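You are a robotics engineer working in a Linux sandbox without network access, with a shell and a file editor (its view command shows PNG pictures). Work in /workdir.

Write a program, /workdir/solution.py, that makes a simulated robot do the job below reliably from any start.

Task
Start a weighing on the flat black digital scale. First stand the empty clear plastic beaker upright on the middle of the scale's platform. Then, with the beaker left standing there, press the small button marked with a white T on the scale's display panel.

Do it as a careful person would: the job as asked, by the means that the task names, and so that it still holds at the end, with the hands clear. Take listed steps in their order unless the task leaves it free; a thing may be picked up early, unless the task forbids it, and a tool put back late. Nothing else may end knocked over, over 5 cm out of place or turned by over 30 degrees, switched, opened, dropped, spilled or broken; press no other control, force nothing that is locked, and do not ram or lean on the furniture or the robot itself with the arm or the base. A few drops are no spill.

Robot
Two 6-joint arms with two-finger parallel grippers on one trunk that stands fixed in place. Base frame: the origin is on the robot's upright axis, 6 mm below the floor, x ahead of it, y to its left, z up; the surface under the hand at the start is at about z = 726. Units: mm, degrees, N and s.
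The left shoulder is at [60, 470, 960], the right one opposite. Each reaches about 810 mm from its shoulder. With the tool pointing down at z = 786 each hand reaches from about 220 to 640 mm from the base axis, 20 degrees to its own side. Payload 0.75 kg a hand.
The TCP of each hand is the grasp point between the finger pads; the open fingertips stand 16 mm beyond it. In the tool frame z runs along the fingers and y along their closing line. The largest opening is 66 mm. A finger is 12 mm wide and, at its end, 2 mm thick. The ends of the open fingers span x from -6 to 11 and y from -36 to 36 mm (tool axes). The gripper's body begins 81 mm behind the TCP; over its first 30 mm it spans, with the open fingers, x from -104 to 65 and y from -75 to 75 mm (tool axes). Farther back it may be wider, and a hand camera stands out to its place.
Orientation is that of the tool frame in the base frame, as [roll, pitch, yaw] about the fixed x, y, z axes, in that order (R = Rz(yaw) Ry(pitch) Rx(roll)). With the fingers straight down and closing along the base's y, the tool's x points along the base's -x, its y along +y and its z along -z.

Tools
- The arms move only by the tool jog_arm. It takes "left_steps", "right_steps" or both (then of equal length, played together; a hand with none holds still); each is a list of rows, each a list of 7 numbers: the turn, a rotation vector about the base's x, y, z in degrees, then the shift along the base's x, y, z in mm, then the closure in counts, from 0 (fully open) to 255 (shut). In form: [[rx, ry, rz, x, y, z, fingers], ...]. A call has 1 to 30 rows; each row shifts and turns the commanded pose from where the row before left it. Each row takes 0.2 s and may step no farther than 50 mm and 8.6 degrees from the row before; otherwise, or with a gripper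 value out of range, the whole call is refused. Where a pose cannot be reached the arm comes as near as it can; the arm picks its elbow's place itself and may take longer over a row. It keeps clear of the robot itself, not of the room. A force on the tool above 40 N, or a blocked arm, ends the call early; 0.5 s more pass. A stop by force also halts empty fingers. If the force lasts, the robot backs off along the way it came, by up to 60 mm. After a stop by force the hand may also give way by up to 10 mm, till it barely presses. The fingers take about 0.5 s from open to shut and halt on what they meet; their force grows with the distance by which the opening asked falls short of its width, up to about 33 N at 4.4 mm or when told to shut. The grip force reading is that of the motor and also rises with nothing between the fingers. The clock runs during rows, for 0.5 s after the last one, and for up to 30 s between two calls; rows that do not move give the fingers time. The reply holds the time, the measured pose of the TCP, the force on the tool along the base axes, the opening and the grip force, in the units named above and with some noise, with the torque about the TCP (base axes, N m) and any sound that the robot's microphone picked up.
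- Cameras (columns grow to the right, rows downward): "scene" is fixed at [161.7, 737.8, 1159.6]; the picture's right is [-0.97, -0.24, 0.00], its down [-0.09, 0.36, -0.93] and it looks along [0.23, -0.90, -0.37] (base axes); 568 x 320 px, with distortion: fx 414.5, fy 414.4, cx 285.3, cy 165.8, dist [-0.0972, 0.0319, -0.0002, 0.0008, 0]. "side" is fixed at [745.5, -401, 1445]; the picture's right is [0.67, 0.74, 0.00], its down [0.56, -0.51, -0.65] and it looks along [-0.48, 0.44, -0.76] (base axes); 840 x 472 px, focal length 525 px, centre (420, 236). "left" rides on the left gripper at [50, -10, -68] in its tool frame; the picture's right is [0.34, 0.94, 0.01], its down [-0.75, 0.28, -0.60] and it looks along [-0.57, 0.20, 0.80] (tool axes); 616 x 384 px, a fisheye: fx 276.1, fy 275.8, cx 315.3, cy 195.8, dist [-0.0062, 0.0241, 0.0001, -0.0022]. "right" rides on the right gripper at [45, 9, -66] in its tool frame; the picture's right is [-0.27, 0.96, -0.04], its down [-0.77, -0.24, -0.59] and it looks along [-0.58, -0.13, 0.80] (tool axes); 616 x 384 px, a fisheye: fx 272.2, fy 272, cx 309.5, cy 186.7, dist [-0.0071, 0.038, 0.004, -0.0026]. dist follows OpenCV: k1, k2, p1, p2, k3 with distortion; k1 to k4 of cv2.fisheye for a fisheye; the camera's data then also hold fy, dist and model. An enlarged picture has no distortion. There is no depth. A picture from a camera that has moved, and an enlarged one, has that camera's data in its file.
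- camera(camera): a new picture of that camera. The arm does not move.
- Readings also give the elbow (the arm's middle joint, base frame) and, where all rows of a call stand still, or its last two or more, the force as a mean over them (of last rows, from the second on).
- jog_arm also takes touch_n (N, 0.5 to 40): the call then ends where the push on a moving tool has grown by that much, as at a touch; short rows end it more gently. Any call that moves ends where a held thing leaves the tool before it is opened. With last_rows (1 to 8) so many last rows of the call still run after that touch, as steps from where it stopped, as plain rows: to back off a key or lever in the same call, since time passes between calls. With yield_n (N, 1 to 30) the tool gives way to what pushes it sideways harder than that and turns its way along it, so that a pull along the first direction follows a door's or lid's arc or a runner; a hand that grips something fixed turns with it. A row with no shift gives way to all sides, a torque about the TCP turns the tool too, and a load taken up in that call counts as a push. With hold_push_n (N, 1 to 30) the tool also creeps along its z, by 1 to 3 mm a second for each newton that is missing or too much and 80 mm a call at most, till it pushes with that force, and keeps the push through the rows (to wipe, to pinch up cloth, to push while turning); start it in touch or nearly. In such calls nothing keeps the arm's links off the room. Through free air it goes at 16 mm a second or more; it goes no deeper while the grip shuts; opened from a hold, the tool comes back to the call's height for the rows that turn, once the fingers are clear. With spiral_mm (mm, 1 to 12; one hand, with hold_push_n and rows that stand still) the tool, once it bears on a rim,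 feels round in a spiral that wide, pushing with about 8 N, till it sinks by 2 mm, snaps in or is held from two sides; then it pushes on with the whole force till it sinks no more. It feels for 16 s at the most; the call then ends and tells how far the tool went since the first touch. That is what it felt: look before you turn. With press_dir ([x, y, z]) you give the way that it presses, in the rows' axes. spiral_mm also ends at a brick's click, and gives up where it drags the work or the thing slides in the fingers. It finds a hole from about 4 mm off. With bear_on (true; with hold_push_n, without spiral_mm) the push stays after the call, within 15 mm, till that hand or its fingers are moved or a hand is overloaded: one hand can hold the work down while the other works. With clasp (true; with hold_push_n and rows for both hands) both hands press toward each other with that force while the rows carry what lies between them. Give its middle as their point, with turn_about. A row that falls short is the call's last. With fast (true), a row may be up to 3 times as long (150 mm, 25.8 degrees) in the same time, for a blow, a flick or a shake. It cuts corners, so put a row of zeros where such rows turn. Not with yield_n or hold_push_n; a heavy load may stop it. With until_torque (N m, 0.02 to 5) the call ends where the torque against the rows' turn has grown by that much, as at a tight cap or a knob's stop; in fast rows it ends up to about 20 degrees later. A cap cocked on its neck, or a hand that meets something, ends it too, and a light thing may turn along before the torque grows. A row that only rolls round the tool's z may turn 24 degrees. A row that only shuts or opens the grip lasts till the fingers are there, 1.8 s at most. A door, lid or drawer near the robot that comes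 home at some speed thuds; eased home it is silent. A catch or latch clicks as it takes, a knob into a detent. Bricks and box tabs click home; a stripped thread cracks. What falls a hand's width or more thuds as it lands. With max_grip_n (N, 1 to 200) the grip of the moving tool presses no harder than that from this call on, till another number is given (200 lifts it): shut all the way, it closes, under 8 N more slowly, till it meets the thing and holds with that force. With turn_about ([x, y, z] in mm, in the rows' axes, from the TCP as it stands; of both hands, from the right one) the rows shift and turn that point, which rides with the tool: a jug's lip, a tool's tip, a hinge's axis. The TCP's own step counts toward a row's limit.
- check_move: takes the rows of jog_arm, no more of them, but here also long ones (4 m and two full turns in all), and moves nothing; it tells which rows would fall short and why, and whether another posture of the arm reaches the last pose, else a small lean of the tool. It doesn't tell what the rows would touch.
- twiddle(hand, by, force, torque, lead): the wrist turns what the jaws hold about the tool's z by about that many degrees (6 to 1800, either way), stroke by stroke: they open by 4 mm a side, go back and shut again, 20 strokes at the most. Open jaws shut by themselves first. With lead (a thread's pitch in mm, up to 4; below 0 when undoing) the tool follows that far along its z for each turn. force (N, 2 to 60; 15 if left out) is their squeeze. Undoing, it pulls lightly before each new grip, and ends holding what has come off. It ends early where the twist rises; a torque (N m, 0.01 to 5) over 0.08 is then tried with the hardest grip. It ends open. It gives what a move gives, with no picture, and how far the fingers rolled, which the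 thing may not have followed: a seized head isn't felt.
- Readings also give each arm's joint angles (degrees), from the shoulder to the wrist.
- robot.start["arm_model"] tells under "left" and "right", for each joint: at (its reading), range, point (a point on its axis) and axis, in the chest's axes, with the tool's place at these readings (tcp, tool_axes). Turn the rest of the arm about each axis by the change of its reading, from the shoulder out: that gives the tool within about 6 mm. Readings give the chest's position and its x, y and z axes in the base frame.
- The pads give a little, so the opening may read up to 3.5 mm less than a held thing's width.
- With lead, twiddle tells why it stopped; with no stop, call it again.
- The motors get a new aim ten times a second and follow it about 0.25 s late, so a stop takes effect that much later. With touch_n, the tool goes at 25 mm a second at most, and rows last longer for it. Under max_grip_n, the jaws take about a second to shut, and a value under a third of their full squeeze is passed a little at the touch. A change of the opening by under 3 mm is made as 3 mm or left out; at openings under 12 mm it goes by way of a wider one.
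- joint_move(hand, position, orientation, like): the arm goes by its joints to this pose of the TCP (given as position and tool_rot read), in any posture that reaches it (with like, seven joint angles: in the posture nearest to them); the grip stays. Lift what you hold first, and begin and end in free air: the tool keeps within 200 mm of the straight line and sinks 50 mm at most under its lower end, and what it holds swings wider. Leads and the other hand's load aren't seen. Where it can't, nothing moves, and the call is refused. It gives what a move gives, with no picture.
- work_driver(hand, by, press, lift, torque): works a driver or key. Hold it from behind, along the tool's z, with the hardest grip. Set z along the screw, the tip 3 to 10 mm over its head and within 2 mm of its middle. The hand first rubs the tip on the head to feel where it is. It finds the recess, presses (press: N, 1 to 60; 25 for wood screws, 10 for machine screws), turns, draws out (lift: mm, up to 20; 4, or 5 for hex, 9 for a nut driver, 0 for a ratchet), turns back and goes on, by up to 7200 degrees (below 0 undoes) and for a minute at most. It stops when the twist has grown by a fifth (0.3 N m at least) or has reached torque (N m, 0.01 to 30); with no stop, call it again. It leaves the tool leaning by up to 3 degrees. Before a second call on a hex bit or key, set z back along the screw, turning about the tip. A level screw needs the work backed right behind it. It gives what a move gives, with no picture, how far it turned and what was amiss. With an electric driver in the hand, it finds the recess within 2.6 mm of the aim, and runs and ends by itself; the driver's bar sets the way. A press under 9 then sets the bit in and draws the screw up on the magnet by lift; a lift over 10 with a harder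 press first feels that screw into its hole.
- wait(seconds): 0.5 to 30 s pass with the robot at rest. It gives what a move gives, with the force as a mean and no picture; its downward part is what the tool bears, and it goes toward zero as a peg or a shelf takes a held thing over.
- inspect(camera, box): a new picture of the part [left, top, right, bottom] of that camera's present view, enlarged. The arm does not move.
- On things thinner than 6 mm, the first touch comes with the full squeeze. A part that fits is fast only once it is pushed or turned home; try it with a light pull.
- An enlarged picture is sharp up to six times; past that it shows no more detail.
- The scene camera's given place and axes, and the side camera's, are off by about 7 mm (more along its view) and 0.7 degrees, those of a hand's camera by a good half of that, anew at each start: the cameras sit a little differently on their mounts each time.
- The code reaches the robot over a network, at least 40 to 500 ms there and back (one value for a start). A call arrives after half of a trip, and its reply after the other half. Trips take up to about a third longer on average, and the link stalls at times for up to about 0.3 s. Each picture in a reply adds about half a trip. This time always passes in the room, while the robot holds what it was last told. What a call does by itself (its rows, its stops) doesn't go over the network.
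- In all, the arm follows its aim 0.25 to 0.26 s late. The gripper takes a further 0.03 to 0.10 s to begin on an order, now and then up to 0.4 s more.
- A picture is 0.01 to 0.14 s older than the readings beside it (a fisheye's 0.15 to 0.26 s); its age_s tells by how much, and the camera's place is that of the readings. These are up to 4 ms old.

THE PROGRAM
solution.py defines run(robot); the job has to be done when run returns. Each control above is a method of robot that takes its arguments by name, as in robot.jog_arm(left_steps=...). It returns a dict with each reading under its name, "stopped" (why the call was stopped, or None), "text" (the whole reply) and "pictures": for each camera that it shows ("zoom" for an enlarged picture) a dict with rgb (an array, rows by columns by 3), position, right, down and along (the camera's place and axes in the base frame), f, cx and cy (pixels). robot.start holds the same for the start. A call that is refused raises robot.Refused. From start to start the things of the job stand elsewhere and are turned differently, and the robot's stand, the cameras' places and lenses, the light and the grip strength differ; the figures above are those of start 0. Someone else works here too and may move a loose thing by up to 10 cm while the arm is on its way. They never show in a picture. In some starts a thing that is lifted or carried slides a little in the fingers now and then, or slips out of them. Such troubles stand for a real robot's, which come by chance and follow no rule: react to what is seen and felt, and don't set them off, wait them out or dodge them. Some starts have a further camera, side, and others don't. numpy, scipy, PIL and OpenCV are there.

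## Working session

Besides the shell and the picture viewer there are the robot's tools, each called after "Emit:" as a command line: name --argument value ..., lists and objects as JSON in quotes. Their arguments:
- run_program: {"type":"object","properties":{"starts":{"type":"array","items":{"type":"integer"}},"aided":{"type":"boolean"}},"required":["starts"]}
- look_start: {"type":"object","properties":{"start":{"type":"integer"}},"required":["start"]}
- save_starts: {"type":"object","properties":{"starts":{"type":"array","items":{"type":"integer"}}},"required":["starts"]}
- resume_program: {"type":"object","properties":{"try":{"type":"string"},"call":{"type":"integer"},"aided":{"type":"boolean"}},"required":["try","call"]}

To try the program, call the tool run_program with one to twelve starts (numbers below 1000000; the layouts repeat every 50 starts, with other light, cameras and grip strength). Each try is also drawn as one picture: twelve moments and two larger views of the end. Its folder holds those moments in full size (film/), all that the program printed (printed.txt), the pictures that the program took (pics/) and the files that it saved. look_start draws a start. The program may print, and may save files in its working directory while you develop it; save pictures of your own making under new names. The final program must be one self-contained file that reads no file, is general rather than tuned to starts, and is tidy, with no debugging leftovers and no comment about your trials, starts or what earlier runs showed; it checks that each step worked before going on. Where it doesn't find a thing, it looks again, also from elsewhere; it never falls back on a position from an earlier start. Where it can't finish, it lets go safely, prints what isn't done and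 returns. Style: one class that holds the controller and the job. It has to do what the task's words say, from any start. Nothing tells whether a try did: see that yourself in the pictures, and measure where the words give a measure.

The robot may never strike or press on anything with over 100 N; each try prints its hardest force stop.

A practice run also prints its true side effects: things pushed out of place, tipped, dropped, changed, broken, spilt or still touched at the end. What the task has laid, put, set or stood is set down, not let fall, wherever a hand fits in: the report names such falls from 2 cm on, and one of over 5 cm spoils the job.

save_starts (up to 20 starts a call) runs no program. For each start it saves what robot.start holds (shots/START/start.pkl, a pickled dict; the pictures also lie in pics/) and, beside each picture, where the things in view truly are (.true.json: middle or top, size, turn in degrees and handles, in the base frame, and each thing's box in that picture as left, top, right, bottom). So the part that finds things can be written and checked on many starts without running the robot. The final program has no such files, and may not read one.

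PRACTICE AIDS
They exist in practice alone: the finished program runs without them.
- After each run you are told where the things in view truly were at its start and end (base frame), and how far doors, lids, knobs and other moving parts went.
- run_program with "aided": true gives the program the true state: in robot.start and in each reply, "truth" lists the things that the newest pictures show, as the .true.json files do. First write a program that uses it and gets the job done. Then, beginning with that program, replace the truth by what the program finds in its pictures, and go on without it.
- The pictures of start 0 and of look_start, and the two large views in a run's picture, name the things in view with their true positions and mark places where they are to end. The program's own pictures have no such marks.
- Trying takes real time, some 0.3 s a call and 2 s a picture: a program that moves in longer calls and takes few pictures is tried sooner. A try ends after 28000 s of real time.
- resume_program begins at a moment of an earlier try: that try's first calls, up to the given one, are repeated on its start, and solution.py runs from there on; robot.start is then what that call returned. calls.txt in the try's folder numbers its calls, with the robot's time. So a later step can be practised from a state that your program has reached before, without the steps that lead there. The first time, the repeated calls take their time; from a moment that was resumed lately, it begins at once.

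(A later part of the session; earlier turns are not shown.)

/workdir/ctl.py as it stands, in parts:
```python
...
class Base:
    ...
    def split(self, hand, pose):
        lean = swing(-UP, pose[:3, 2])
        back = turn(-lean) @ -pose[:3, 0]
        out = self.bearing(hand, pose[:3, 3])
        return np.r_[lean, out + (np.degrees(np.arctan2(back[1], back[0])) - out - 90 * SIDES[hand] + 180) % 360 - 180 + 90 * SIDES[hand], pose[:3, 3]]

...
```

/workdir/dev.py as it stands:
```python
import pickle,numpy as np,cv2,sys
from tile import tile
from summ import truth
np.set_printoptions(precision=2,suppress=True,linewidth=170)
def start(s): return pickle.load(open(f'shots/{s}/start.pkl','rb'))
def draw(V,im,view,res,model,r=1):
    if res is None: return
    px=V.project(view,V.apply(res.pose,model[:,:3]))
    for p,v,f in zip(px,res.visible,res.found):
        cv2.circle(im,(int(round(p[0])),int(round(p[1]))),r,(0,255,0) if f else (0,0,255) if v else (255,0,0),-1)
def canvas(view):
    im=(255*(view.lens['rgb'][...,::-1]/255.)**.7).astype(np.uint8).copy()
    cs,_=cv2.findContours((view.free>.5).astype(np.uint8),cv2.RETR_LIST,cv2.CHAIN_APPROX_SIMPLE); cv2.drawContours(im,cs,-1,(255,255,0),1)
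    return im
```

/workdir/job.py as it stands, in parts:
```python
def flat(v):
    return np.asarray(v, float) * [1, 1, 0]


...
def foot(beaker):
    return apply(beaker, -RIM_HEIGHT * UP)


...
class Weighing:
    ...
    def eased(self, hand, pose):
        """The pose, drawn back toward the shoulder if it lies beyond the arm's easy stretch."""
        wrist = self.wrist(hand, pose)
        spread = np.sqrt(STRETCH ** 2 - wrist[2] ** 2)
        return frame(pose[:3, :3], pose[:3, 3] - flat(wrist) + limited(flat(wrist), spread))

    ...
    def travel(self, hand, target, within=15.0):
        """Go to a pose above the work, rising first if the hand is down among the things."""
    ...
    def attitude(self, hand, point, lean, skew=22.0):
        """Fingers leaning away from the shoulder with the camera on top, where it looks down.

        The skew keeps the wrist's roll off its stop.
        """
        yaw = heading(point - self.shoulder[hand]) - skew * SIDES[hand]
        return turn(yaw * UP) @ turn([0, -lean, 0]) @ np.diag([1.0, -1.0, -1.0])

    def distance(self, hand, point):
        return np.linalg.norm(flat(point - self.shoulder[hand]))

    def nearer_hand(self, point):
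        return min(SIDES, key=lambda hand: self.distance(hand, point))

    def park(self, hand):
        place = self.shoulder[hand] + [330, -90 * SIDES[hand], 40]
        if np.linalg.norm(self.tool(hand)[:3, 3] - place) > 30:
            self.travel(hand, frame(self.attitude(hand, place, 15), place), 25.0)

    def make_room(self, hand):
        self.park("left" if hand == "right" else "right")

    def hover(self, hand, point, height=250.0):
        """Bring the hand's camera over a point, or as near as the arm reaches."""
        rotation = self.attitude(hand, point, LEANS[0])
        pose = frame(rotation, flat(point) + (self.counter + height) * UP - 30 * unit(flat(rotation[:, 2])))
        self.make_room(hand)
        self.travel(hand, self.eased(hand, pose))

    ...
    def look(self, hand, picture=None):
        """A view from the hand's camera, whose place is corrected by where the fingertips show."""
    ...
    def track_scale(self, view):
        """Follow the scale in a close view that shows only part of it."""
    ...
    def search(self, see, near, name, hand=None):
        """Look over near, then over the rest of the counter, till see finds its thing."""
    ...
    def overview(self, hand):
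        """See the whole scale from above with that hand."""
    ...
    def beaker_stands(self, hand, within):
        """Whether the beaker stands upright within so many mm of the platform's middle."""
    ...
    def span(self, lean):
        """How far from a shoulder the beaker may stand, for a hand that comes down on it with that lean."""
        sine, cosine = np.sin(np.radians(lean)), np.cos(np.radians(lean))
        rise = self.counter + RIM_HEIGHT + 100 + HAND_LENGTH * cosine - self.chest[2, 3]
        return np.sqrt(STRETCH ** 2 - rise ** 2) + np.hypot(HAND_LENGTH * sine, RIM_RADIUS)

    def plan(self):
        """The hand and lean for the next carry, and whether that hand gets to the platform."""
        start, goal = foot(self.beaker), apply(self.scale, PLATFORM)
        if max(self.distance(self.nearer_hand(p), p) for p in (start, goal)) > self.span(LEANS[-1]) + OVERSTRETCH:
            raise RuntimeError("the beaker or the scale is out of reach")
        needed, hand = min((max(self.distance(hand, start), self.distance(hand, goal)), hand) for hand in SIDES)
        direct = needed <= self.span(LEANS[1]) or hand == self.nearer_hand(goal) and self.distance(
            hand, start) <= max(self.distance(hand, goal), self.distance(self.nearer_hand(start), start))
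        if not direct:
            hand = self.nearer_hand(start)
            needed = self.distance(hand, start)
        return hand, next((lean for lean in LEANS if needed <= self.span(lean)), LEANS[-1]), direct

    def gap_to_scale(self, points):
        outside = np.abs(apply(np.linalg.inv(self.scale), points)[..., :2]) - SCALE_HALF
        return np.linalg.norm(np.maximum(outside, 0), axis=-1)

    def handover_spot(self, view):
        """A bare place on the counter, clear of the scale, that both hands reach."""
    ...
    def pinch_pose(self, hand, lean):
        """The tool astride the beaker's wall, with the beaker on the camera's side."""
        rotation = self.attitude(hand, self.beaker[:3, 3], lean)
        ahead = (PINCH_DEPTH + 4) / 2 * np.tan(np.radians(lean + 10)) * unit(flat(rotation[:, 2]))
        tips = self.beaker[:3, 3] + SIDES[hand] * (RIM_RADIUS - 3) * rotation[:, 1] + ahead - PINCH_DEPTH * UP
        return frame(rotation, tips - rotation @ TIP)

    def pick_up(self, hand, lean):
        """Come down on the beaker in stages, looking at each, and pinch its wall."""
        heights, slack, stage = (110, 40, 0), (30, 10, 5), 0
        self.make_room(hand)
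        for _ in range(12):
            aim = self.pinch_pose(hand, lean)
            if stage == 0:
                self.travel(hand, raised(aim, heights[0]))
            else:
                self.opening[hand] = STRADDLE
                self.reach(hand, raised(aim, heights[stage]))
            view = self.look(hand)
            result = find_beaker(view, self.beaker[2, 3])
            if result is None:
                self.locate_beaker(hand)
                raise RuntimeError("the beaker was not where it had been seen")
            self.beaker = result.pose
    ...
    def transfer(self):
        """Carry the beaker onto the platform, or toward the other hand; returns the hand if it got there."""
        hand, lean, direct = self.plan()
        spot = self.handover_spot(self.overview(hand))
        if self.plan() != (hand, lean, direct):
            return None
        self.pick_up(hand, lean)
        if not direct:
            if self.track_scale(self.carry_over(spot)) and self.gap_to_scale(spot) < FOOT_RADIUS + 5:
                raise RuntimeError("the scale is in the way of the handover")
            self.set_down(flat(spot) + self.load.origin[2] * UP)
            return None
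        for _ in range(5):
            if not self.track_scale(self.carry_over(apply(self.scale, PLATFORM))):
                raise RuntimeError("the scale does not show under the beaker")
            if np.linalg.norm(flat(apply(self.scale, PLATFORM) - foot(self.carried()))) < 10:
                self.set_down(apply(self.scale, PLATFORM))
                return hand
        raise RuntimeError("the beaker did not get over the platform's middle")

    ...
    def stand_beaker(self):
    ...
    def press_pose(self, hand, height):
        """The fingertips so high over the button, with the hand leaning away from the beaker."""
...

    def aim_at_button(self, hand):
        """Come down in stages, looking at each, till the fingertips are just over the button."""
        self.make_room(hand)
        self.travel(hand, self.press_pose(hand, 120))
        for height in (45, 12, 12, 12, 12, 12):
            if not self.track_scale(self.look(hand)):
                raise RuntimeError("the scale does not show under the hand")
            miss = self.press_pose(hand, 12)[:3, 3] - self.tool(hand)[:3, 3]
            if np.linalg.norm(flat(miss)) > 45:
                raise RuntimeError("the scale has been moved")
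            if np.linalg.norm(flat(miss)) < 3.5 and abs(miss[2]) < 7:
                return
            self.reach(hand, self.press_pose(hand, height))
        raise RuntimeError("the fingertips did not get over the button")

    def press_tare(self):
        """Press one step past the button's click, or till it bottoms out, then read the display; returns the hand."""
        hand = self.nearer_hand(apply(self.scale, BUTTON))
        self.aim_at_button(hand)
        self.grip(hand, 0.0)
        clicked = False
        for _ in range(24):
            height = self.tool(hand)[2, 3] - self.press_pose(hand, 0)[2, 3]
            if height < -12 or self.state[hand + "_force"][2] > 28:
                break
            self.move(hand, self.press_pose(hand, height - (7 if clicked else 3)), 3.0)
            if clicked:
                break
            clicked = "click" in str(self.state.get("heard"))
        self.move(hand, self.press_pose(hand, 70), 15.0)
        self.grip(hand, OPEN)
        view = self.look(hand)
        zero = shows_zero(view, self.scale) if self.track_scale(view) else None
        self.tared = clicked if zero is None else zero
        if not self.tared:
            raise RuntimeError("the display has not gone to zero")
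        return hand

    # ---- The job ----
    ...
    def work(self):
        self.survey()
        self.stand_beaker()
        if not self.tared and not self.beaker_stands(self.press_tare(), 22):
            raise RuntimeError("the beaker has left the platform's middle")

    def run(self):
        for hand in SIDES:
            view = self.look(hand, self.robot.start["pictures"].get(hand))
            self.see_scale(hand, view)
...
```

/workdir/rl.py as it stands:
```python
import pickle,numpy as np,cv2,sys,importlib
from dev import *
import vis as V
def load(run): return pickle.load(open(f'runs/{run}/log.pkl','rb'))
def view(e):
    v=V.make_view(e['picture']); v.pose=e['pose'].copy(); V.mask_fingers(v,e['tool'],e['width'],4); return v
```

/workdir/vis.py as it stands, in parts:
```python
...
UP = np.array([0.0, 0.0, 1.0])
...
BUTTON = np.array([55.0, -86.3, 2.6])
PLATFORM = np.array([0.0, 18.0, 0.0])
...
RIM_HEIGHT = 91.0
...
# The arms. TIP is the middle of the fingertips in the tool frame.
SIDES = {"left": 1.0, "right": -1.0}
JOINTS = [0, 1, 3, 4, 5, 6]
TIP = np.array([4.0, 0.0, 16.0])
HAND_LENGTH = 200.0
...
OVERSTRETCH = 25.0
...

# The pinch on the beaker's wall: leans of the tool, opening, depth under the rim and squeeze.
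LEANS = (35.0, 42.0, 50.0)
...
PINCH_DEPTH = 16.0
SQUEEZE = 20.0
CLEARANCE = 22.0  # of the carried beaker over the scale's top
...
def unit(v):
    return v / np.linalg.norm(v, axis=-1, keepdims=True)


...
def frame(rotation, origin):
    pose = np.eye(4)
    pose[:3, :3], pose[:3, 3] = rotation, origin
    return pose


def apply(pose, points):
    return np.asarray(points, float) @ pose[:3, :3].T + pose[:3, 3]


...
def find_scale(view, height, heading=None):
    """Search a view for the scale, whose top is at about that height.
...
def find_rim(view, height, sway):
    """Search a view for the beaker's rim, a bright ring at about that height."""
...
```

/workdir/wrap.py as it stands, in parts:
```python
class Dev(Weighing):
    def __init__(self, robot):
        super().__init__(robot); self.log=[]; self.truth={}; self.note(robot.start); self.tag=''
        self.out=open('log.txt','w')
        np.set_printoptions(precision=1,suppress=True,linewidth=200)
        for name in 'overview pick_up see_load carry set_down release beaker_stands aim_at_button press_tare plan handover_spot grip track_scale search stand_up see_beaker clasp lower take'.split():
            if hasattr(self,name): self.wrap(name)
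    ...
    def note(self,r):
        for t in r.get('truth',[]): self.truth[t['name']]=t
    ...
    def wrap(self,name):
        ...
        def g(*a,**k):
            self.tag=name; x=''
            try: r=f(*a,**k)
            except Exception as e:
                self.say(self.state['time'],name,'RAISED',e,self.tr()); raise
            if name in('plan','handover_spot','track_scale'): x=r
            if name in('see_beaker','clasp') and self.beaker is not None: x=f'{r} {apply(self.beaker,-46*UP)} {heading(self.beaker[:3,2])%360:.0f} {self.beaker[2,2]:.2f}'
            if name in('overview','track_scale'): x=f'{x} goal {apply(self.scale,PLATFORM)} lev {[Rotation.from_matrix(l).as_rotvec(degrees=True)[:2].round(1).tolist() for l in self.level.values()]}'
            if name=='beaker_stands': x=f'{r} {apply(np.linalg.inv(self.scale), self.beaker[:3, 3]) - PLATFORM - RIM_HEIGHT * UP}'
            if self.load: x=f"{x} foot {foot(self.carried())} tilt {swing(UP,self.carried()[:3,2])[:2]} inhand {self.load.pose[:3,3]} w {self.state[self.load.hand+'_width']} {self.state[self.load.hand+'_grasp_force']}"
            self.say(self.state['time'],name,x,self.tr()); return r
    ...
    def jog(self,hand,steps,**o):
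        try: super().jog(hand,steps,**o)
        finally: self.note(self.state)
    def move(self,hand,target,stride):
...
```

```bash
cd /workdir && cat > ed.py <<'E'
def sub(s,a,b):
    assert s.count(a)==1,(s.count(a),a); return s.replace(a,b)
def between(s,a,b,new):
    i=s.index(a); j=s.index(b,i); return s[:i]+new+s[j:]
E
python - <<'E'
from ed import *
s=open('job.py').read()
s=between(s,'    def plan(self):','    def gap_to_scale','''    def lean_for(self, hand, points):
        """The least lean with which that hand gets to all these points."""
        needed = max(self.distance(hand, point) for point in points)
        if needed > self.span(LEANS[-1]) + OVERSTRETCH:
            raise RuntimeError("the beaker or the scale is out of reach")
        return next((lean for lean in LEANS if needed <= self.span(lean)), LEANS[-1])

    def plan(self):
        """The hand for the next carry, and whether it gets as far as the platform."""
        ends = foot(self.beaker), apply(self.scale, PLATFORM)
        least = max(self.distance(self.nearer_hand(point), point) for point in ends)
        needed, hand = min((max(self.distance(hand, point) for point in ends), hand) for hand in SIDES)
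        direct = needed <= max(least, self.span(LEANS[1]))
        return hand if direct else self.nearer_hand(ends[0]), direct

''')
s=sub(s,'''    def pick_up(self, hand, lean):''','''    def pick_up(self, hand, goal):''')
s=sub(s,'''        for _ in range(12):
            aim = self.pinch_pose(hand, lean)
''','''        for _ in range(12):
            if heights[stage]:
                lean = self.lean_for(hand, (foot(self.beaker), goal))
            aim = self.pinch_pose(hand, lean)
''')
s=sub(s,'''        hand, lean, direct = self.plan()
        spot = self.handover_spot(self.overview(hand))
        if self.plan() != (hand, lean, direct):
            return None
        self.pick_up(hand, lean)
''','''        hand, direct = self.plan()
        planned = self.scale[:3, 3]
        spot = self.handover_spot(self.overview(hand))
        if np.linalg.norm(self.scale[:3, 3] - planned) > 40:
            return None
        self.pick_up(hand, apply(self.scale, PLATFORM) if direct else spot)
''')
open('job.py','w').write(s)
w=open('wrap.py').read()
w=sub(w,'''            if self.load: x=''','''            if name=='pick_up': x=f'lean {self.load.lean}'
            if self.load: x=''')
w=sub(w,'''        finally: self.note(self.state)''','''        finally: self.note(self.state); self.fmax=max(getattr(self,'fmax',0),np.linalg.norm(self.state[hand+'_force']))''')
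open('wrap.py','w').write(w)
E
cat > st.py <<'E'
import re,sys,glob,numpy as np
for d in sorted(glob.glob(f'runs/{sys.argv[1]}_*'),key=lambda s:int(s.split('start')[1])):
    out=[]; t=open(d+'/log.txt').read()
    for l in t.split('\n'):
        if l.startswith(' ') or not l: continue
        w=l.split(); m=re.search(r'\| B \[(.*?)\] (\d+) (\d+)',l); ww=re.search(r' w ([\d.]+)',l)
        if l=='KNOCKED': out=['K']; continue
        if 'RAISED' in l: out.append('!'+w[1]); continue
        if not m: continue
        if w[1]=='pick_up': out.append(f"p{w[3][:2]}:{m[2]}w{ww[1]}")
        if w[1]=='carry': out.append(m[2])
        if w[1] in('clasp','lower'): out.append(f"{w[1]}{m[2]}")
        if w[1]=='release': out.append(f'R{m[2]} |')
        if w[1]=='see_beaker' and w[2]=='False': out.append('?')
        if w[1]=='plan': out.append(w[2][2]+('D' if 'True' in w[3] else 'H'))
    F=[np.linalg.norm(eval(x)) for x in re.findall(r'F (\[.*?\])',t)]
    print(d.split('start')[1],' '.join(out),'F%.0f'%max(F))
E
cat vis.py job.py wrap.py > solution.py; python -c "import solution"
```

```text
(no output)
```

Emit:
run_program --starts '[104,106,113,114,125,117]' --aided true

```text
start 104: the program ran to its end; ended at 123 s after 77 calls; force stops 0; side effects: none; picture: runs/015_start104/film.png
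truly, at the start (base frame, mm): plastic beaker middle [461.0, 260.0, 769.0], turned -92.0 degrees; kitchen scale pan top [542.0, 0.0, 741.0], turned -100.0 degrees; kitchen scale tare button middle [431.0, -37.0, 742.0], slid to -0.0 (shut 0.0, open 2.0); tablet strip middle [623.0, 407.0, 737.0], turned -105.0 degrees; plaster pack middle [613.0, 411.0, 729.0], turned -105.0 degrees; kitchen scale middle [525.0, 3.0, 732.0], turned -100.0 degrees; tube cap middle [695.0, 395.0, 734.0], turned 13.0 degrees; ointment tube middle [686.0, 434.0, 729.0], turned 13.0 degrees; crepe bandage middle [736.0, 449.0, 745.0]
truly, at the end (base frame, mm): plastic beaker middle [546.0, -4.0, 787.0], turned -130.0 degrees; kitchen scale pan top [542.0, 0.0, 741.0], turned -100.0 degrees; kitchen scale tare button middle [431.0, -37.0, 742.0], slid to -0.0 (shut 0.0, open 2.0); sponge middle [570.0, -432.0, 737.0]; plaster pack middle [613.0, 411.0, 729.0], turned -105.0 degrees; tablet strip middle [623.0, 407.0, 737.0], turned -105.0 degrees; digital thermometer middle [618.0, -536.0, 728.0], turned -83.0 degrees; tube cap middle [695.0, 395.0, 734.0], turned 13.0 degrees; ointment tube middle [686.0, 434.0, 729.0], turned 13.0 degrees; thermometer button middle [670.0, -530.0, 733.0], slid to -0.0 (shut 0.0, open 1.0); right bench drawer middle [443.0, -349.0, 594.0], slid to 0.0 (shut 0.0, open 330.0); short tablet strip middle [625.0, 618.0, 742.0], turned 97.0 degrees; crepe bandage middle [736.0, 449.0, 745.0]; first-aid box middle [693.0, 568.0, 760.0], turned -83.0 degrees
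truly, parts that move: kitchen scale tare button slides from 0 (shut) to 2 (open) mm: -0 at the start, -0 to 2 on the way, -0 at the end; right bench drawer slides from 0 (shut) to 330 (open) mm: 0 at the start, 0 to 0 on the way, 0 at the end; thermometer button slides from 0 (shut) to 1 (open) mm: -0 at the start, -0 to -0 on the way, -0 at the end
Done: the beaker stands on the scale and the scale is tared.

start 106: the program ran to its end; ended at 110 s after 68 calls; force stops 0; side effects: none; picture: runs/015_start106/film.png
truly, at the start (base frame, mm): plastic beaker middle [436.0, 179.0, 757.0], turned -150.0 degrees; kitchen scale pan top [492.0, -59.0, 729.0], turned -91.0 degrees; kitchen scale tare button middle [386.0, -111.0, 730.0], slid to -0.0 (shut 0.0, open 2.0); kitchen scale middle [474.0, -59.0, 720.0], turned -91.0 degrees; sponge middle [507.0, -494.0, 725.0]; plaster pack middle [596.0, 340.0, 717.0], turned -85.0 degrees; tablet strip middle [607.0, 340.0, 725.0], turned -85.0 degrees; tube cap middle [672.0, 332.0, 722.0], turned 11.0 degrees; ointment tube middle [665.0, 370.0, 717.0], turned 11.0 degrees
truly, at the end (base frame, mm): plastic beaker middle [496.0, -60.0, 775.0], turned -170.0 degrees; kitchen scale pan top [492.0, -59.0, 729.0], turned -91.0 degrees; kitchen scale tare button middle [386.0, -111.0, 730.0], slid to -0.0 (shut 0.0, open 2.0); sponge middle [507.0, -494.0, 725.0]; tablet strip middle [607.0, 340.0, 725.0], turned -85.0 degrees; plaster pack middle [596.0, 340.0, 717.0], turned -85.0 degrees; antiseptic bottle middle [595.0, 498.0, 727.0], turned 6.0 degrees; bottle cap middle [591.0, 541.0, 727.0], turned 6.0 degrees; short tablet strip middle [610.0, 557.0, 730.0], turned 95.0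 degrees; ointment tube middle [665.0, 370.0, 717.0], turned 11.0 degrees; cut tablet strip middle [624.0, 530.0, 717.0], turned -84.0 degrees; tablet strip middle [553.0, 611.0, 714.0], turned 9.0 degrees; tube cap middle [672.0, 332.0, 722.0], turned 11.0 degrees; vitamin strip middle [655.0, 489.0, 717.0], turned -84.0 degrees; first-aid box middle [676.0, 505.0, 748.0], turned -85.0 degrees; digital thermometer middle [567.0, -597.0, 716.0], turned -85.0 degrees
truly, parts that move: kitchen scale tare button slides from 0 (shut) to 2 (open) mm: -0 at the start, -0 to 2 on the way, -0 at the end; thermometer button slides from 0 (shut) to 1 (open) mm: -0 at the start, -0 to -0 on the way, -0 at the end
Setback: the beaker has been moved
Done: the beaker stands on the scale and the scale is tared.

start 113: the program ran to its end; ended at 108 s after 63 calls; force stops 0; side effects: none; picture: runs/015_start113/film.png
truly, at the start (base frame, mm): plastic beaker middle [416.0, 105.0, 763.0], turned 102.0 degrees; kitchen scale pan top [471.0, -65.0, 735.0], turned -89.0 degrees; kitchen scale tare button middle [369.0, -122.0, 736.0], slid to -0.0 (shut 0.0, open 2.0); kitchen scale middle [453.0, -65.0, 726.0], turned -89.0 degrees; sponge middle [434.0, -491.0, 731.0]; tablet strip middle [558.0, 312.0, 730.0], turned -107.0 degrees; plaster pack middle [548.0, 316.0, 722.0], turned -107.0 degrees
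truly, at the end (base frame, mm): plastic beaker middle [472.0, -65.0, 781.0], turned 73.0 degrees; kitchen scale pan top [471.0, -65.0, 735.0], turned -89.0 degrees; kitchen scale tare button middle [369.0, -122.0, 736.0], slid to -0.0 (shut 0.0, open 2.0); sponge middle [434.0, -491.0, 731.0]; tablet strip middle [558.0, 312.0, 730.0], turned -107.0 degrees; plaster pack middle [548.0, 316.0, 722.0], turned -107.0 degrees; antiseptic bottle middle [598.0, 478.0, 732.0], turned 2.0 degrees; bottle cap middle [596.0, 521.0, 732.0], turned 2.0 degrees; digital thermometer middle [508.0, -614.0, 721.0], turned -88.0 degrees; short tablet strip middle [616.0, 536.0, 736.0], turned 92.0 degrees; thermometer button middle [561.0, -612.0, 727.0], slid to -0.0 (shut 0.0, open 1.0); cut tablet strip middle [629.0, 508.0, 722.0], turned -88.0 degrees; ointment tube middle [661.0, 347.0, 722.0], turned 8.0 degrees; tablet strip middle [562.0, 593.0, 719.0], turned 6.0 degrees; tube cap middle [666.0, 308.0, 728.0], turned 8.0 degrees; first-aid box middle [680.0, 480.0, 754.0], turned -88.0 degrees
truly, parts that move: kitchen scale tare button slides from 0 (shut) to 2 (open) mm: -0 at the start, -0 to 2 on the way, -0 at the end; thermometer button slides from 0 (shut) to 1 (open) mm: -0 at the start, -0 to -0 on the way, -0 at the end
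Setback: the beaker has been moved
Done: the beaker stands on the scale and the scale is tared.

start 114: the program ran to its end; ended at 155 s after 82 calls; force stops 0; side effects: none; picture: runs/015_start114/film.png
truly, at the start (base frame, mm): plastic beaker middle [446.0, 227.0, 776.0], turned 127.0 degrees; kitchen scale pan top [489.0, -71.0, 747.0], turned -97.0 degrees; kitchen scale tare button middle [379.0, -114.0, 749.0], slid to -0.0 (shut 0.0, open 2.0); kitchen scale middle [471.0, -69.0, 738.0], turned -97.0 degrees; plaster pack middle [585.0, 319.0, 735.0], turned -78.0 degrees; tablet strip middle [595.0, 320.0, 743.0], turned -78.0 degrees; sponge middle [497.0, -403.0, 744.0]
truly, at the end (base frame, mm): plastic beaker middle [489.0, -69.0, 794.0], turned 88.0 degrees; kitchen scale pan top [489.0, -71.0, 747.0], turned -97.0 degrees; kitchen scale tare button middle [379.0, -114.0, 749.0], slid to -0.0 (shut 0.0, open 2.0); sponge middle [497.0, -403.0, 744.0]; tablet strip middle [595.0, 320.0, 743.0], turned -78.0 degrees; plaster pack middle [585.0, 319.0, 735.0], turned -78.0 degrees; antiseptic bottle middle [608.0, 482.0, 745.0], turned 2.0 degrees; bottle cap middle [606.0, 525.0, 745.0], turned 2.0 degrees; digital thermometer middle [516.0, -610.0, 734.0], turned -88.0 degrees; short tablet strip middle [626.0, 540.0, 748.0], turned 92.0 degrees; ointment tube middle [670.0, 350.0, 735.0], turned 8.0 degrees; cut tablet strip middle [639.0, 512.0, 735.0], turned -88.0 degrees; tube cap middle [676.0, 311.0, 740.0], turned 8.0 degrees; thermometer button middle [569.0, -608.0, 739.0], slid to -0.0 (shut 0.0, open 1.0); tablet strip middle [572.0, 597.0, 732.0], turned 6.0 degrees; first-aid box middle [690.0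, 484.0, 766.0], turned -88.0 degrees
truly, parts that move: kitchen scale tare button slides from 0 (shut) to 2 (open) mm: -0 at the start, -0 to 2 on the way, -0 at the end; thermometer button slides from 0 (shut) to 1 (open) mm: -0 at the start, -0 to -0 on the way, -0 at the end
Done: the beaker stands on the scale and the scale is tared.

start 125: the program ran to its end; ended at 101 s after 54 calls; force stops 0; side effects: none; picture: runs/015_start125/film.png
truly, at the start (base frame, mm): plastic beaker middle [467.0, 72.0, 764.0], turned 106.0 degrees; kitchen scale pan top [493.0, -160.0, 736.0], turned -75.0 degrees; kitchen scale tare button middle [407.0, -241.0, 737.0], slid to -0.0 (shut 0.0, open 2.0); kitchen scale middle [476.0, -165.0, 727.0], turned -75.0 degrees; sponge middle [476.0, -525.0, 732.0]; plaster pack middle [647.0, 215.0, 723.0], turned -74.0 degrees; tablet strip middle [657.0, 218.0, 731.0], turned -74.0 degrees
truly, at the end (base frame, mm): plastic beaker middle [498.0, -157.0, 782.0], turned 108.0 degrees; kitchen scale pan top [493.0, -160.0, 736.0], turned -75.0 degrees; kitchen scale tare button middle [407.0, -241.0, 737.0], slid to -0.0 (shut 0.0, open 2.0); sponge middle [476.0, -525.0, 732.0]; kitchen scale middle [476.0, -165.0, 727.0], turned -75.0 degrees; tablet strip middle [657.0, 218.0, 731.0], turned -74.0 degrees; plaster pack middle [647.0, 215.0, 723.0], turned -74.0 degrees; digital thermometer middle [479.0, -696.0, 722.0], turned -94.0 degrees; thermometer button middle [532.0, -700.0, 728.0], slid to -0.0 (shut 0.0, open 1.0)
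truly, parts that move: kitchen scale tare button slides from 0 (shut) to 2 (open) mm: -0 at the start, -0 to 2 on the way, -0 at the end; thermometer button slides from 0 (shut) to 1 (open) mm: -0 at the start, -0 to -0 on the way, -0 at the end
Done: the beaker stands on the scale and the scale is tared.

start 117: the program ran to its end; ended at 181 s after 99 calls; force stops 0; side effects: none; picture: runs/015_start117/film.png
truly, at the start (base frame, mm): plastic beaker middle [403.0, 153.0, 765.0], turned 58.0 degrees; kitchen scale pan top [494.0, -63.0, 737.0], turned -68.0 degrees; kitchen scale tare button middle [418.0, -152.0, 738.0], slid to -0.0 (shut 0.0, open 2.0); plaster pack middle [570.0, 338.0, 724.0], turned -75.0 degrees; kitchen scale middle [477.0, -69.0, 728.0], turned -68.0 degrees; tablet strip middle [580.0, 340.0, 733.0], turned -74.0 degrees; tube cap middle [653.0, 333.0, 730.0], turned 13.0 degrees; ointment tube middle [644.0, 372.0, 725.0], turned 13.0 degrees; crepe bandage middle [695.0, 387.0, 741.0]
truly, at the end (base frame, mm): plastic beaker middle [497.0, -61.0, 783.0], turned 24.0 degrees; kitchen scale pan top [494.0, -63.0, 737.0], turned -68.0 degrees; kitchen scale tare button middle [418.0, -152.0, 738.0], slid to -0.0 (shut 0.0, open 2.0); sponge middle [520.0, -515.0, 733.0]; tablet strip middle [580.0, 340.0, 733.0], turned -74.0 degrees; plaster pack middle [570.0, 338.0, 724.0], turned -75.0 degrees; antiseptic bottle middle [571.0, 498.0, 734.0], turned 7.0 degrees; bottle cap middle [566.0, 540.0, 734.0], turned 7.0 degrees; short tablet strip middle [584.0, 557.0, 738.0], turned 96.0 degrees; ointment tube middle [644.0, 372.0, 725.0], turned 13.0 degrees; tube cap middle [653.0, 333.0,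 730.0], turned 13.0 degrees; tablet strip middle [526.0, 609.0, 722.0], turned 11.0 degrees; first-aid box middle [652.0, 507.0, 756.0], turned -83.0 degrees; digital thermometer middle [571.0, -598.0, 724.0], turned -83.0 degrees; crepe bandage middle [695.0, 387.0, 741.0]; thermometer button middle [624.0, -592.0, 729.0], slid to -0.0 (shut 0.0, open 1.0)
truly, parts that move: kitchen scale tare button slides from 0 (shut) to 2 (open) mm: -0 at the start, -0 to 2 on the way, -0 at the end; thermometer button slides from 0 (shut) to 1 (open) mm: -0 at the start, -0 to -0 on the way, -0 at the end
Setback: the display has not gone to zero
Done: the beaker stands on the scale and the scale is tared.
```

```bash
cd /workdir && python st.py 015
```

```text
104 lH p35:4w6.5 6 0 1 2 2 R0 | rD p42:9w7.0 9 2 1 2 R0 | F33
106 lD !pick_up lD p42:3w10.4 4 1 1 1 1 R0 | F25
113 lH !pick_up lD p42:5w9.0 15 3 5 3 R0 | F27
114 lH p35:0w5.9 2 3 4 4 R0 | rD p35:2w6.2 2 0 0 1 R0 | F25
117 lD p50:4w14.1 13 10 4 2 R0 | !press_tare rD p35:1w6.7 2 1 1 R0 | F32
125 rD p42:3w7.8 4 9 2 3 R0 | F29
```

```bash
cd /workdir && sed 's/ P \[.*//; s/  */ /g' runs/015_start117/log.txt | cut -c1-190 | awk '/pick_up/&&!a{a=1} a' | awk '!/^ \./ || (n>=1 && m<1){print} /aim_at_button/{n++} /press_tare/{m++}' | grep -v "search\|look" | head -70
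```

```text
34.7 pick_up lean 50.0 foot [404.6 159.4 720.8] tilt [-0.3 1.4] inhand [ 0.8 -31.1 -7.9] w 14.1 17.6 | B [401, 155, 766] 4 718
38.8 carry foot [404.3 158.8 757.6] tilt [0.1 0.2] inhand [ 0.8 -31.1 -7.9] w 6.7 19.0 | B [408, 142, 802] 13 748
38.8 see_load foot [416. 145.8 756.6] tilt [-2. -5.8] inhand [ 6. -28.8 0.4] w 6.7 19.0 | B [409, 143, 802] 13 748
42.7 carry foot [466.2 25.5 756.6] tilt [-0.2 -0.2] inhand [ 6. -28.8 0.4] w 6.7 19.0 | B [463, 20, 803] 10 749
42.7 see_load foot [460.5 16.7 759.2] tilt [-8. 2.5] inhand [ 4.5 -28.6 -3.5] w 6.7 19.0 | B [463, 20, 803] 10 749
50.5 carry foot [499.7 -61.9 758.3] tilt [-0.2 -0.1] inhand [ 4.5 -28.6 -3.5] w 6.7 18.2 | B [500, -65, 803] 4 755
50.5 see_load foot [500.4 -65.5 758.7] tilt [-3. -0.5] inhand [ 4. -28.9 -4.3] w 6.7 18.2 | B [501, -65, 803] 4 755
50.5 track_scale True goal [493.6 -58.3 735.4] lev [[1.6, -0.4], [1.6, 0.1]] foot [500.4 -65.5 758.7] tilt [-3. -0.5] inhand [ 4. -28.9 -4.3] w 6.7 18.2 | B [501, -65, 803] 4 755
54.1 carry foot [493.1 -58.9 742.8] tilt [-0.1 0.1] inhand [ 4. -28.9 -4.3] w 6.4 18.7 | B [493, -61, 787] 2 739
60.7 grip | B [497, -63, 783] 0 737
63.3 release | B [497, -63, 783] 0 737
63.3 set_down | B [497, -63, 783] 0 737
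65.3 overview goal [499.1 -60.5 735.5] lev [[0.4, -1.5], [1.6, 0.1]] | B [497, -63, 783] 0 737
65.3 see_beaker True [500.3 -61.9 783.9] 158 1.00 | B [497, -63, 783] 0 737
65.3 beaker_stands True [ 1.2 -0.1 3.3] | B [497, -63, 783] 0 737
75.6 track_scale True goal [492.5 -62.9 734.3] lev [[0.4, -1.5], [1.6, 0.1]] | B [427, -79, 783] 0 737
80.2 track_scale True goal [491.8 -63.3 734.6] lev [[0.4, -1.5], [1.6, 0.1]] | B [427, -79, 783] 0 737
82.5 track_scale True goal [491. -62.8 736.3] lev [[0.4, -1.5], [1.6, 0.1]] | B [427, -79, 783] 0 737
82.5 aim_at_button | B [427, -79, 783] 0 737
86.8 grip | B [427, -79, 783] 0 737
 . r [ 415.8 -157.8 759.8] [ 0.4 0.1 -0.3 1. 2.1 0.7] F [-11.5, -8.7, 5.6] [ 2.4 33.8 141.7] | B [427, -79, 783] 0 737
 . r [ 415.3 -158.3 756.5] [ 0.5 -0.1 -0.1 0.5 1.6 -0.3] F [3.4, 3.0, 6.7] [ 2.4 33. 141.4] | B [427, -79, 783] 0 737
 . r [ 414.8 -160.1 753.8] [-0. -0.2 0.3 0. -0.2 0.3] F [-2.1, -1.9, 6.2] [ 1.8 33. 141.4] | B [427, -79, 783] 0 737
 . r [ 417.9 -158. 753. ] [ 0.3 -0.8 -0.2 3.1 1.9 2.2] F [-6.3, -4.7, 8.8] [ 1.2 32.2 142.4] click | B [427, -79, 783] 0 737
 . r [ 418.3 -157.3 751.9] [ 0.6 -0.9 -0.2 3.5 2.6 5.9] F [-4.6, -4.2, 11.9] [ 1.7 31.7 142. ] | B [427, -79, 783] 0 737
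 . r [ 415.2 -159.8 813.6] [ -0.4 0.7 -0. 0.4 0.1 -10.5] F [-1.5, -1.5, -9.7] [ 1.7 42.5 142. ] | B [427, -79, 783] 0 737
97.6 grip | B [427, -79, 783] 0 737
97.6 track_scale True goal [491.2 -62.8 734.9] lev [[0.4, -1.5], [1.6, 0.1]] | B [427, -79, 783] 0 737
97.6 press_tare RAISED the display has not gone to zero | B [427, -79, 783] 0 737
102.4 overview goal [494.1 -61.2 731.6] lev [[0.4, -1.5], [2.0, 0.3]] | B [427, -79, 783] 0 737
102.4 see_beaker True [426.3 -80.7 779.7] 183 1.00 | B [427, -79, 783] 0 737
102.4 beaker_stands False [ -8.8 -70.4 3.1] | B [427, -79, 783] 0 737
102.4 plan ('right', np.True_) | B [427, -79, 783] 0 737
106.3 overview goal [493.6 -60.7 731.8] lev [[0.4, -1.5], [2.1, 0.3]] | B [427, -79, 783] 0 737
106.3 handover_spot [342. 36.2 713.8] | B [427, -79, 783] 0 737
121.5 grip foot [424.4 -81.8 734. ] tilt [0.2 0.3] inhand [ 5.8 30. -2.2] w 6.7 25.6 | B [424, -83, 784] 1 737
121.5 take foot [424.4 -81.8 734. ] tilt [0.2 0.3] inhand [ 5.8 30. -2.2] w 6.7 25.6 | B [424, -83, 784] 1 737
121.5 pick_up lean 35.0 foot [424.4 -81.8 734. ] tilt [0.2 0.3] inhand [ 5.8 30. -2.2] w 6.7 25.6 | B [424, -83, 784] 1 737
122.9 carry foot [424.4 -82.2 750.3] tilt [-0.4 -0. ] inhand [ 5.8 30. -2.2] w 6.7 25.6 | B [424, -83, 800] 2 753
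122.9 see_load foot [421.9 -84.7 752.6] tilt [ 0.1 -1. ] inhand [ 3.5 27.4 -6.7] w 6.7 25.6 | B [424, -83, 801] 2 753
126.2 carry foot [492.5 -58.2 753.7] tilt [0.2 0.1] inhand [ 3.5 27.4 -6.7] w 6.7 25.9 | B [496, -57, 802] 1 755
126.2 see_load foot [495.3 -58.5 753.5] tilt [-0.2 -1.7] inhand [ 3.6 27.3 -6.4] w 6.7 25.9 | B [496, -57, 802] 1 755
126.2 track_scale True goal [493.1 -65.2 733. ] lev [[0.4, -1.5], [0.7, 0.5]] foot [495.3 -58.5 753.5] tilt [-0.2 -1.7] inhand [ 3.6 27.3 -6.4] w 6.7 25.9 | B [496, -57, 802] 1 755
128.6 carry foot [494.5 -66.3 740.4] tilt [-0.3 -0.2] inhand [ 3.6 27.3 -6.4] w 6.7 24.9 | B [496, -65, 788] 1 742
136.5 grip | B [497, -61, 783] 0 737
139.1 release | B [497, -61, 783] 0 737
139.1 set_down | B [497, -61, 783] 0 737
140.9 overview goal [494.5 -61.6 731.9] lev [[0.4, -1.5], [1.9, 0.2]] | B [497, -61, 783] 0 737
140.9 see_beaker True [495.6 -60.2 780.4] 232 1.00 | B [497, -61, 783] 0 737
140.9 beaker_stands True [-0.1 0.3 3.5] | B [497, -61, 783] 0 737
145.5 track_scale True goal [492.3 -62.3 734. ] lev [[0.4, -1.5], [1.9, 0.2]] | B [497, -61, 783] 0 737
152.2 track_scale True goal [491.2 -62.4 735.6] lev [[0.4, -1.5], [1.9, 0.2]] | B [497, -61, 783] 0 737
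154.7 track_scale True goal [490. -62.2 735.6] lev [[0.4, -1.5], [1.9, 0.2]] | B [497, -61, 783] 0 737
154.7 aim_at_button | B [497, -61, 783] 0 737
158.9 grip | B [497, -61, 783] 0 737
169.9 grip | B [497, -61, 783] 0 737
169.9 track_scale True goal [491.4 -62.4 735. ] lev [[0.4, -1.5], [1.9, 0.2]] | B [497, -61, 783] 0 737
169.9 press_tare | B [497, -61, 783] 0 737
174.8 overview goal [495.2 -60.5 732. ] lev [[0.4, -1.5], [2.1, 0.1]] | B [497, -61, 783] 0 737
174.8 see_beaker True [496.3 -59.6 780.7] 236 1.00 | B [497, -61, 783] 0 737
174.8 beaker_stands True [ 0.4 -0. 3.7] | B [497, -61, 783] 0 737
```

```bash
cd /workdir && sed 's/ P \[.*//; s/  */ /g' runs/015_start117/log.txt | awk '/^65.3 beaker_stands/{a=1} a&&n++<7' | cut -c1-170; cat > t6.py <<'E'
from rl import *
L=load('015_start117')
idx=[i for i,e in enumerate(L) if 70<e['time']<83 or 141<e['time']<156]
ims=[cv2.resize(canvas(view(L[i])),None,fx=.7,fy=.7,interpolation=cv2.INTER_AREA) for i in idx]
cv2.imwrite('/tmp/o.png',np.vstack([np.hstack(ims[k:k+3]) for k in (0,3)]))
E
python t6.py
```

```text
65.3 beaker_stands True [ 1.2 -0.1 3.3] | B [497, -63, 783] 0 737
 . l [ 394.3 379.8 1017.8] [-1. -1.1 -0.1 4.3 -0.4 17.6] F [14.4, -3.4, 2.2] [ 8.9 66.2 150.5] | B [497, -63, 783] 0 737
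 . r [ 424.2 -161.5 872.5] [ 0.7 -0.5 -0.3 2.8 -5.1 -0.8] F [-11.1, -10.3, 1.6] [ 1.5 49.7 141.9] | B [496, -63, 783] 0 737
 look 10 right 1.00
75.6 track_scale True goal [492.5 -62.9 734.3] lev [[0.4, -1.5], [1.6, 0.1]] | B [427, -79, 783] 0 737
 . r [ 415.4 -156.3 797.3] [ 0.1 -0.4 0.3 -0.5 3.4 -0. ] F [3.1, 2.0, 5.5] [ 1.4 38.7 142.2] | B [427, -79, 783] 0 737
 . r [ 414. -158.7 796.4] [-0. 0.3 0.4 -1.9 1. -0.9] F [7.8, 7.1, -1.6] [ 1.8 39.2 141.7] | B [427, -79, 783] 0 737
```

View /tmp/o.png

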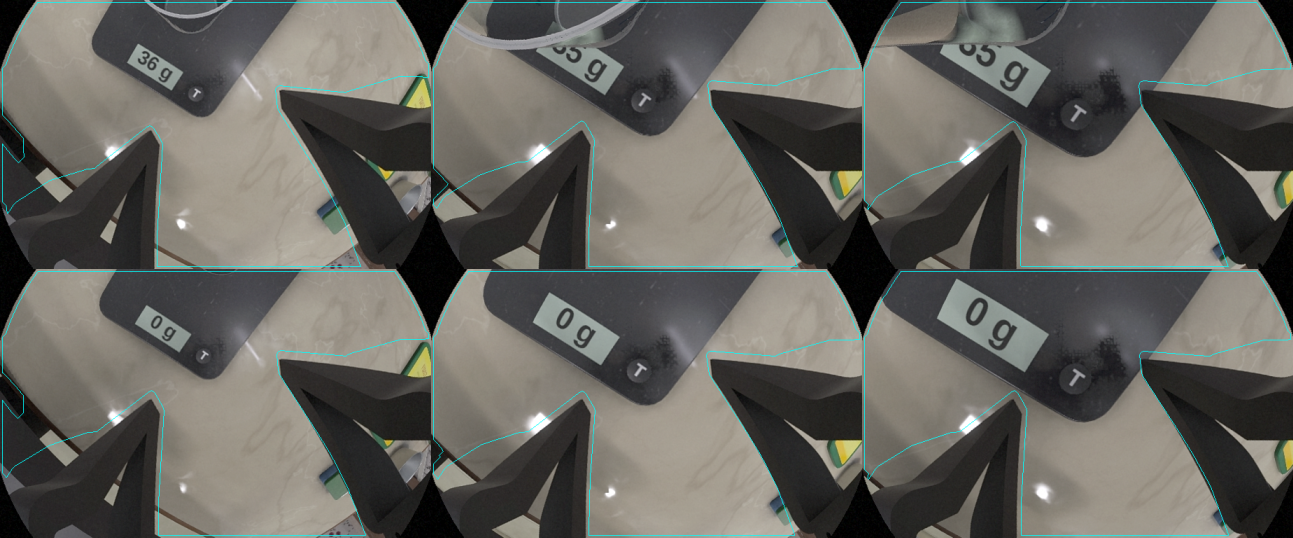

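```bash
cd /workdir && python - <<'E'
from ed import *
v=open('vis.py').read()
v=between(v,"# The pinch on the beaker's wall",'SQUEEZE =','''# The pinch on the beaker's wall: leans of the tool, the depth under the rim at each, opening and squeeze.
LEANS = (35.0, 42.0, 50.0)
PINCH_DEPTHS = (16.0, 13.0, 10.0)
STRADDLE = 36.0
''')
v=sub(v,'''SIDES = {"left": 1.0, "right": -1.0}
''','''SIDES = {"left": 1.0, "right": -1.0}
OTHER = {"left": "right", "right": "left"}
''')
open('vis.py','w').write(v)
s=open('job.py').read()
s=sub(s,'''        ahead = (PINCH_DEPTH + 4) / 2 * np.tan(np.radians(lean + 10)) * unit(flat(rotation[:, 2]))
''','''        depth = PINCH_DEPTHS[LEANS.index(lean)]
        ahead = (depth + 4) / 2 * np.tan(np.radians(lean + 14)) * unit(flat(rotation[:, 2]))
''')
s=sub(s,'ahead - PINCH_DEPTH * UP','ahead - depth * UP')
s=sub(s,'self.span(LEANS[1]))','self.span(LEANS[1]) - 8)')
s=sub(s,'''    def make_room(self, hand):
        self.park("left" if hand == "right" else "right")

''','')
s=s.replace('self.make_room(hand)','self.park(OTHER[hand])')
s=between(s,'    def aim_at_button(','            if not self.track_scale(self.look(hand)):','''    def watch(self, hand):
        """Post a hand beside the scale, with its camera on the beaker."""
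        goal = apply(self.scale, PLATFORM)
        place = flat(goal) - 190 * unit(flat(goal - self.shoulder[hand])) + (self.counter + 300) * UP
        self.travel(hand, self.eased(hand, frame(self.attitude(hand, goal, 48), place)))

    def off_centre(self, hand):
        """How far that hand's camera sees the beaker off the platform's middle; None if it can't tell."""
        view = self.look(hand)
        scale, rim = find_scale(view, self.scale[2, 3]), find_rim(view, self.scale[2, 3] + RIM_HEIGHT, 3.0)
        if scale is None or rim is None:
            return None
        eye, seen = apply(np.linalg.inv(scale.pose), [view.pose[:3, 3], rim.pose[:3, 3]])
        return np.linalg.norm(flat(eye + (seen - eye) * (RIM_HEIGHT - eye[2]) / (seen[2] - eye[2]) - PLATFORM))

    def aim_at_button(self, hand):
        """Come down in stages till the fingertips are just over the button, while the other hand watches."""
        self.watch(OTHER[hand])
        self.travel(hand, self.press_pose(hand, 120))
        for height in (45, 12, 12, 12, 12, 12):
''')
s=sub(s,'''                raise RuntimeError("the scale has been moved")
''','''                raise RuntimeError("the scale has been moved")
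            if (self.off_centre(OTHER[hand]) or 0) > 26:
                raise RuntimeError("the beaker has left the platform's middle")
''')
s=sub(s,'''        self.stand_beaker()
        if not self.tared and not self.beaker_stands(self.press_tare(), 22):
''','''        self.stand_beaker()
        hand = self.nearer_hand(apply(self.scale, BUTTON))
        if not self.tared:
            self.press_tare(hand)
        self.park(hand)
        if (self.off_centre(OTHER[hand]) or np.inf) > 18 and not self.beaker_stands(hand, 20):
''')
s=sub(s,'''    def press_tare(self):
        """Press one step past the button's click, or till it bottoms out, then read the display; returns the hand."""
        hand = self.nearer_hand(apply(self.scale, BUTTON))
''','''    def press_tare(self, hand):
        """Press one step past the button's click, or till it bottoms out, then read the display."""
''')
s=sub(s,'''            raise RuntimeError("the display has not gone to zero")
        return hand
''','''            raise RuntimeError("the display has not gone to zero")
''')
open('job.py','w').write(s)
w=open('wrap.py').read()
w=sub(w,"lower take'","lower take off_centre'")
w=sub(w,"if name in('plan',","if name in('plan','off_centre',")
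open('wrap.py','w').write(w)
t=open('st.py').read()
t=sub(t,"        if w[1]=='plan'","        if w[1]=='off_centre': out.append('o'+w[2].split('.')[0])\n        if w[1]=='plan'")
open('st.py','w').write(t)
E
cat vis.py job.py wrap.py > solution.py; python -c "import solution"
```

```text
(no output)
```

Emit:
run_program --starts '[117,104,132]' --aided true

```text
start 117: the program ran to its end; ended at 134 s after 67 calls; force stops 0; side effects: none; picture: runs/016_start117/film.png
truly, at the start (base frame, mm): plastic beaker middle [403.0, 153.0, 765.0], turned 58.0 degrees; kitchen scale pan top [494.0, -63.0, 737.0], turned -68.0 degrees; kitchen scale tare button middle [418.0, -152.0, 738.0], slid to -0.0 (shut 0.0, open 2.0); plaster pack middle [570.0, 338.0, 724.0], turned -75.0 degrees; kitchen scale middle [477.0, -69.0, 728.0], turned -68.0 degrees; tablet strip middle [580.0, 340.0, 733.0], turned -74.0 degrees; tube cap middle [653.0, 333.0, 730.0], turned 13.0 degrees; ointment tube middle [644.0, 372.0, 725.0], turned 13.0 degrees; crepe bandage middle [695.0, 387.0, 741.0]
truly, at the end (base frame, mm): plastic beaker middle [499.0, -64.0, 783.0], turned 42.0 degrees; kitchen scale pan top [494.0, -63.0, 737.0], turned -68.0 degrees; kitchen scale tare button middle [418.0, -152.0, 738.0], slid to -0.0 (shut 0.0, open 2.0); tablet strip middle [580.0, 340.0, 733.0], turned -74.0 degrees; sponge middle [520.0, -515.0, 733.0]; plaster pack middle [570.0, 338.0, 724.0], turned -75.0 degrees; ointment tube middle [644.0, 372.0, 725.0], turned 13.0 degrees; tube cap middle [653.0, 333.0, 730.0], turned 13.0 degrees; tablet strip middle [526.0, 609.0, 722.0], turned 11.0 degrees; first-aid box middle [652.0, 507.0, 756.0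], turned -83.0 degrees; crepe bandage middle [695.0, 387.0, 741.0]; digital thermometer middle [571.0, -598.0, 724.0], turned -83.0 degrees; thermometer button middle [624.0, -592.0, 729.0], slid to -0.0 (shut 0.0, open 1.0); kitchen scale middle [477.0, -69.0, 728.0], turned -68.0 degrees
truly, parts that move: kitchen scale tare button slides from 0 (shut) to 2 (open) mm: -0 at the start, -0 to 2 on the way, -0 at the end; thermometer button slides from 0 (shut) to 1 (open) mm: -0 at the start, -0 to -0 on the way, -0 at the end
Setback: the beaker has been moved
Done: the beaker stands on the scale and the scale is tared.

start 104: the program ran to its end; ended at 132 s after 83 calls; force stops 0; side effects: none; picture: runs/016_start104/film.png
truly, at the start (base frame, mm): plastic beaker middle [461.0, 260.0, 769.0], turned -92.0 degrees; kitchen scale pan top [542.0, 0.0, 741.0], turned -100.0 degrees; kitchen scale tare button middle [431.0, -37.0, 742.0], slid to -0.0 (shut 0.0, open 2.0); tablet strip middle [623.0, 407.0, 737.0], turned -105.0 degrees; plaster pack middle [613.0, 411.0, 729.0], turned -105.0 degrees; kitchen scale middle [525.0, 3.0, 732.0], turned -100.0 degrees; tube cap middle [695.0, 395.0, 734.0], turned 13.0 degrees; ointment tube middle [686.0, 434.0, 729.0], turned 13.0 degrees; crepe bandage middle [736.0, 449.0, 745.0]
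truly, at the end (base frame, mm): plastic beaker middle [548.0, -1.0, 787.0], turned -141.0 degrees; kitchen scale pan top [542.0, 0.0, 741.0], turned -100.0 degrees; kitchen scale tare button middle [431.0, -37.0, 742.0], slid to -0.0 (shut 0.0, open 2.0); sponge middle [570.0, -432.0, 737.0]; plaster pack middle [613.0, 411.0, 729.0], turned -105.0 degrees; tablet strip middle [623.0, 407.0, 737.0], turned -105.0 degrees; tube cap middle [695.0, 395.0, 734.0], turned 13.0 degrees; ointment tube middle [686.0, 434.0, 729.0], turned 13.0 degrees; digital thermometer middle [618.0, -536.0, 728.0], turned -83.0 degrees; short tablet strip middle [625.0, 618.0, 742.0], turned 97.0 degrees; thermometer button middle [670.0, -530.0, 733.0], slid to -0.0 (shut 0.0, open 1.0); right bench drawer middle [443.0, -349.0, 594.0], slid to 0.0 (shut 0.0, open 330.0); first-aid box middle [693.0, 568.0, 760.0], turned -83.0 degrees; crepe bandage middle [736.0, 449.0, 745.0]
truly, parts that move: kitchen scale tare button slides from 0 (shut) to 2 (open) mm: -0 at the start, -0 to 2 on the way, -0 at the end; right bench drawer slides from 0 (shut) to 330 (open) mm: 0 at the start, 0 to 0 on the way, 0 at the end; thermometer button slides from 0 (shut) to 1 (open) mm: -0 at the start, -0 to -0 on the way, -0 at the end
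Done: the beaker stands on the scale and the scale is tared.

start 132: the program ran to its end; ended at 93 s after 58 calls; force stops 0; side effects: none; picture: runs/016_start132/film.png
truly, at the start (base frame, mm): plastic beaker middle [475.0, -25.0, 774.0], turned 84.0 degrees; kitchen scale pan top [524.0, -158.0, 746.0], turned -79.0 degrees; kitchen scale tare button middle [433.0, -232.0, 747.0], slid to -0.0 (shut 0.0, open 2.0); kitchen scale middle [507.0, -162.0, 737.0], turned -79.0 degrees; sponge middle [480.0, -548.0, 742.0]
truly, at the end (base frame, mm): plastic beaker middle [529.0, -157.0, 792.0], turned 78.0 degrees; kitchen scale pan top [524.0, -158.0, 746.0], turned -79.0 degrees; kitchen scale tare button middle [433.0, -232.0, 747.0], slid to -0.0 (shut 0.0, open 2.0); sponge middle [480.0, -548.0, 742.0]; kitchen scale middle [507.0, -162.0, 737.0], turned -79.0 degrees; tablet strip middle [666.0, 247.0, 742.0], turned -72.0 degrees; plaster pack middle [655.0, 244.0, 734.0], turned -73.0 degrees; tablet strip middle [668.0, 498.0, 731.0], turned 1.0 degrees; digital thermometer middle [518.0, -700.0, 733.0], turned -93.0 degrees
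truly, parts that move: kitchen scale tare button slides from 0 (shut) to 2 (open) mm: -0 at the start, -0 to 2 on the way, -0 at the end
Done: the beaker stands on the scale and the scale is tared.
```

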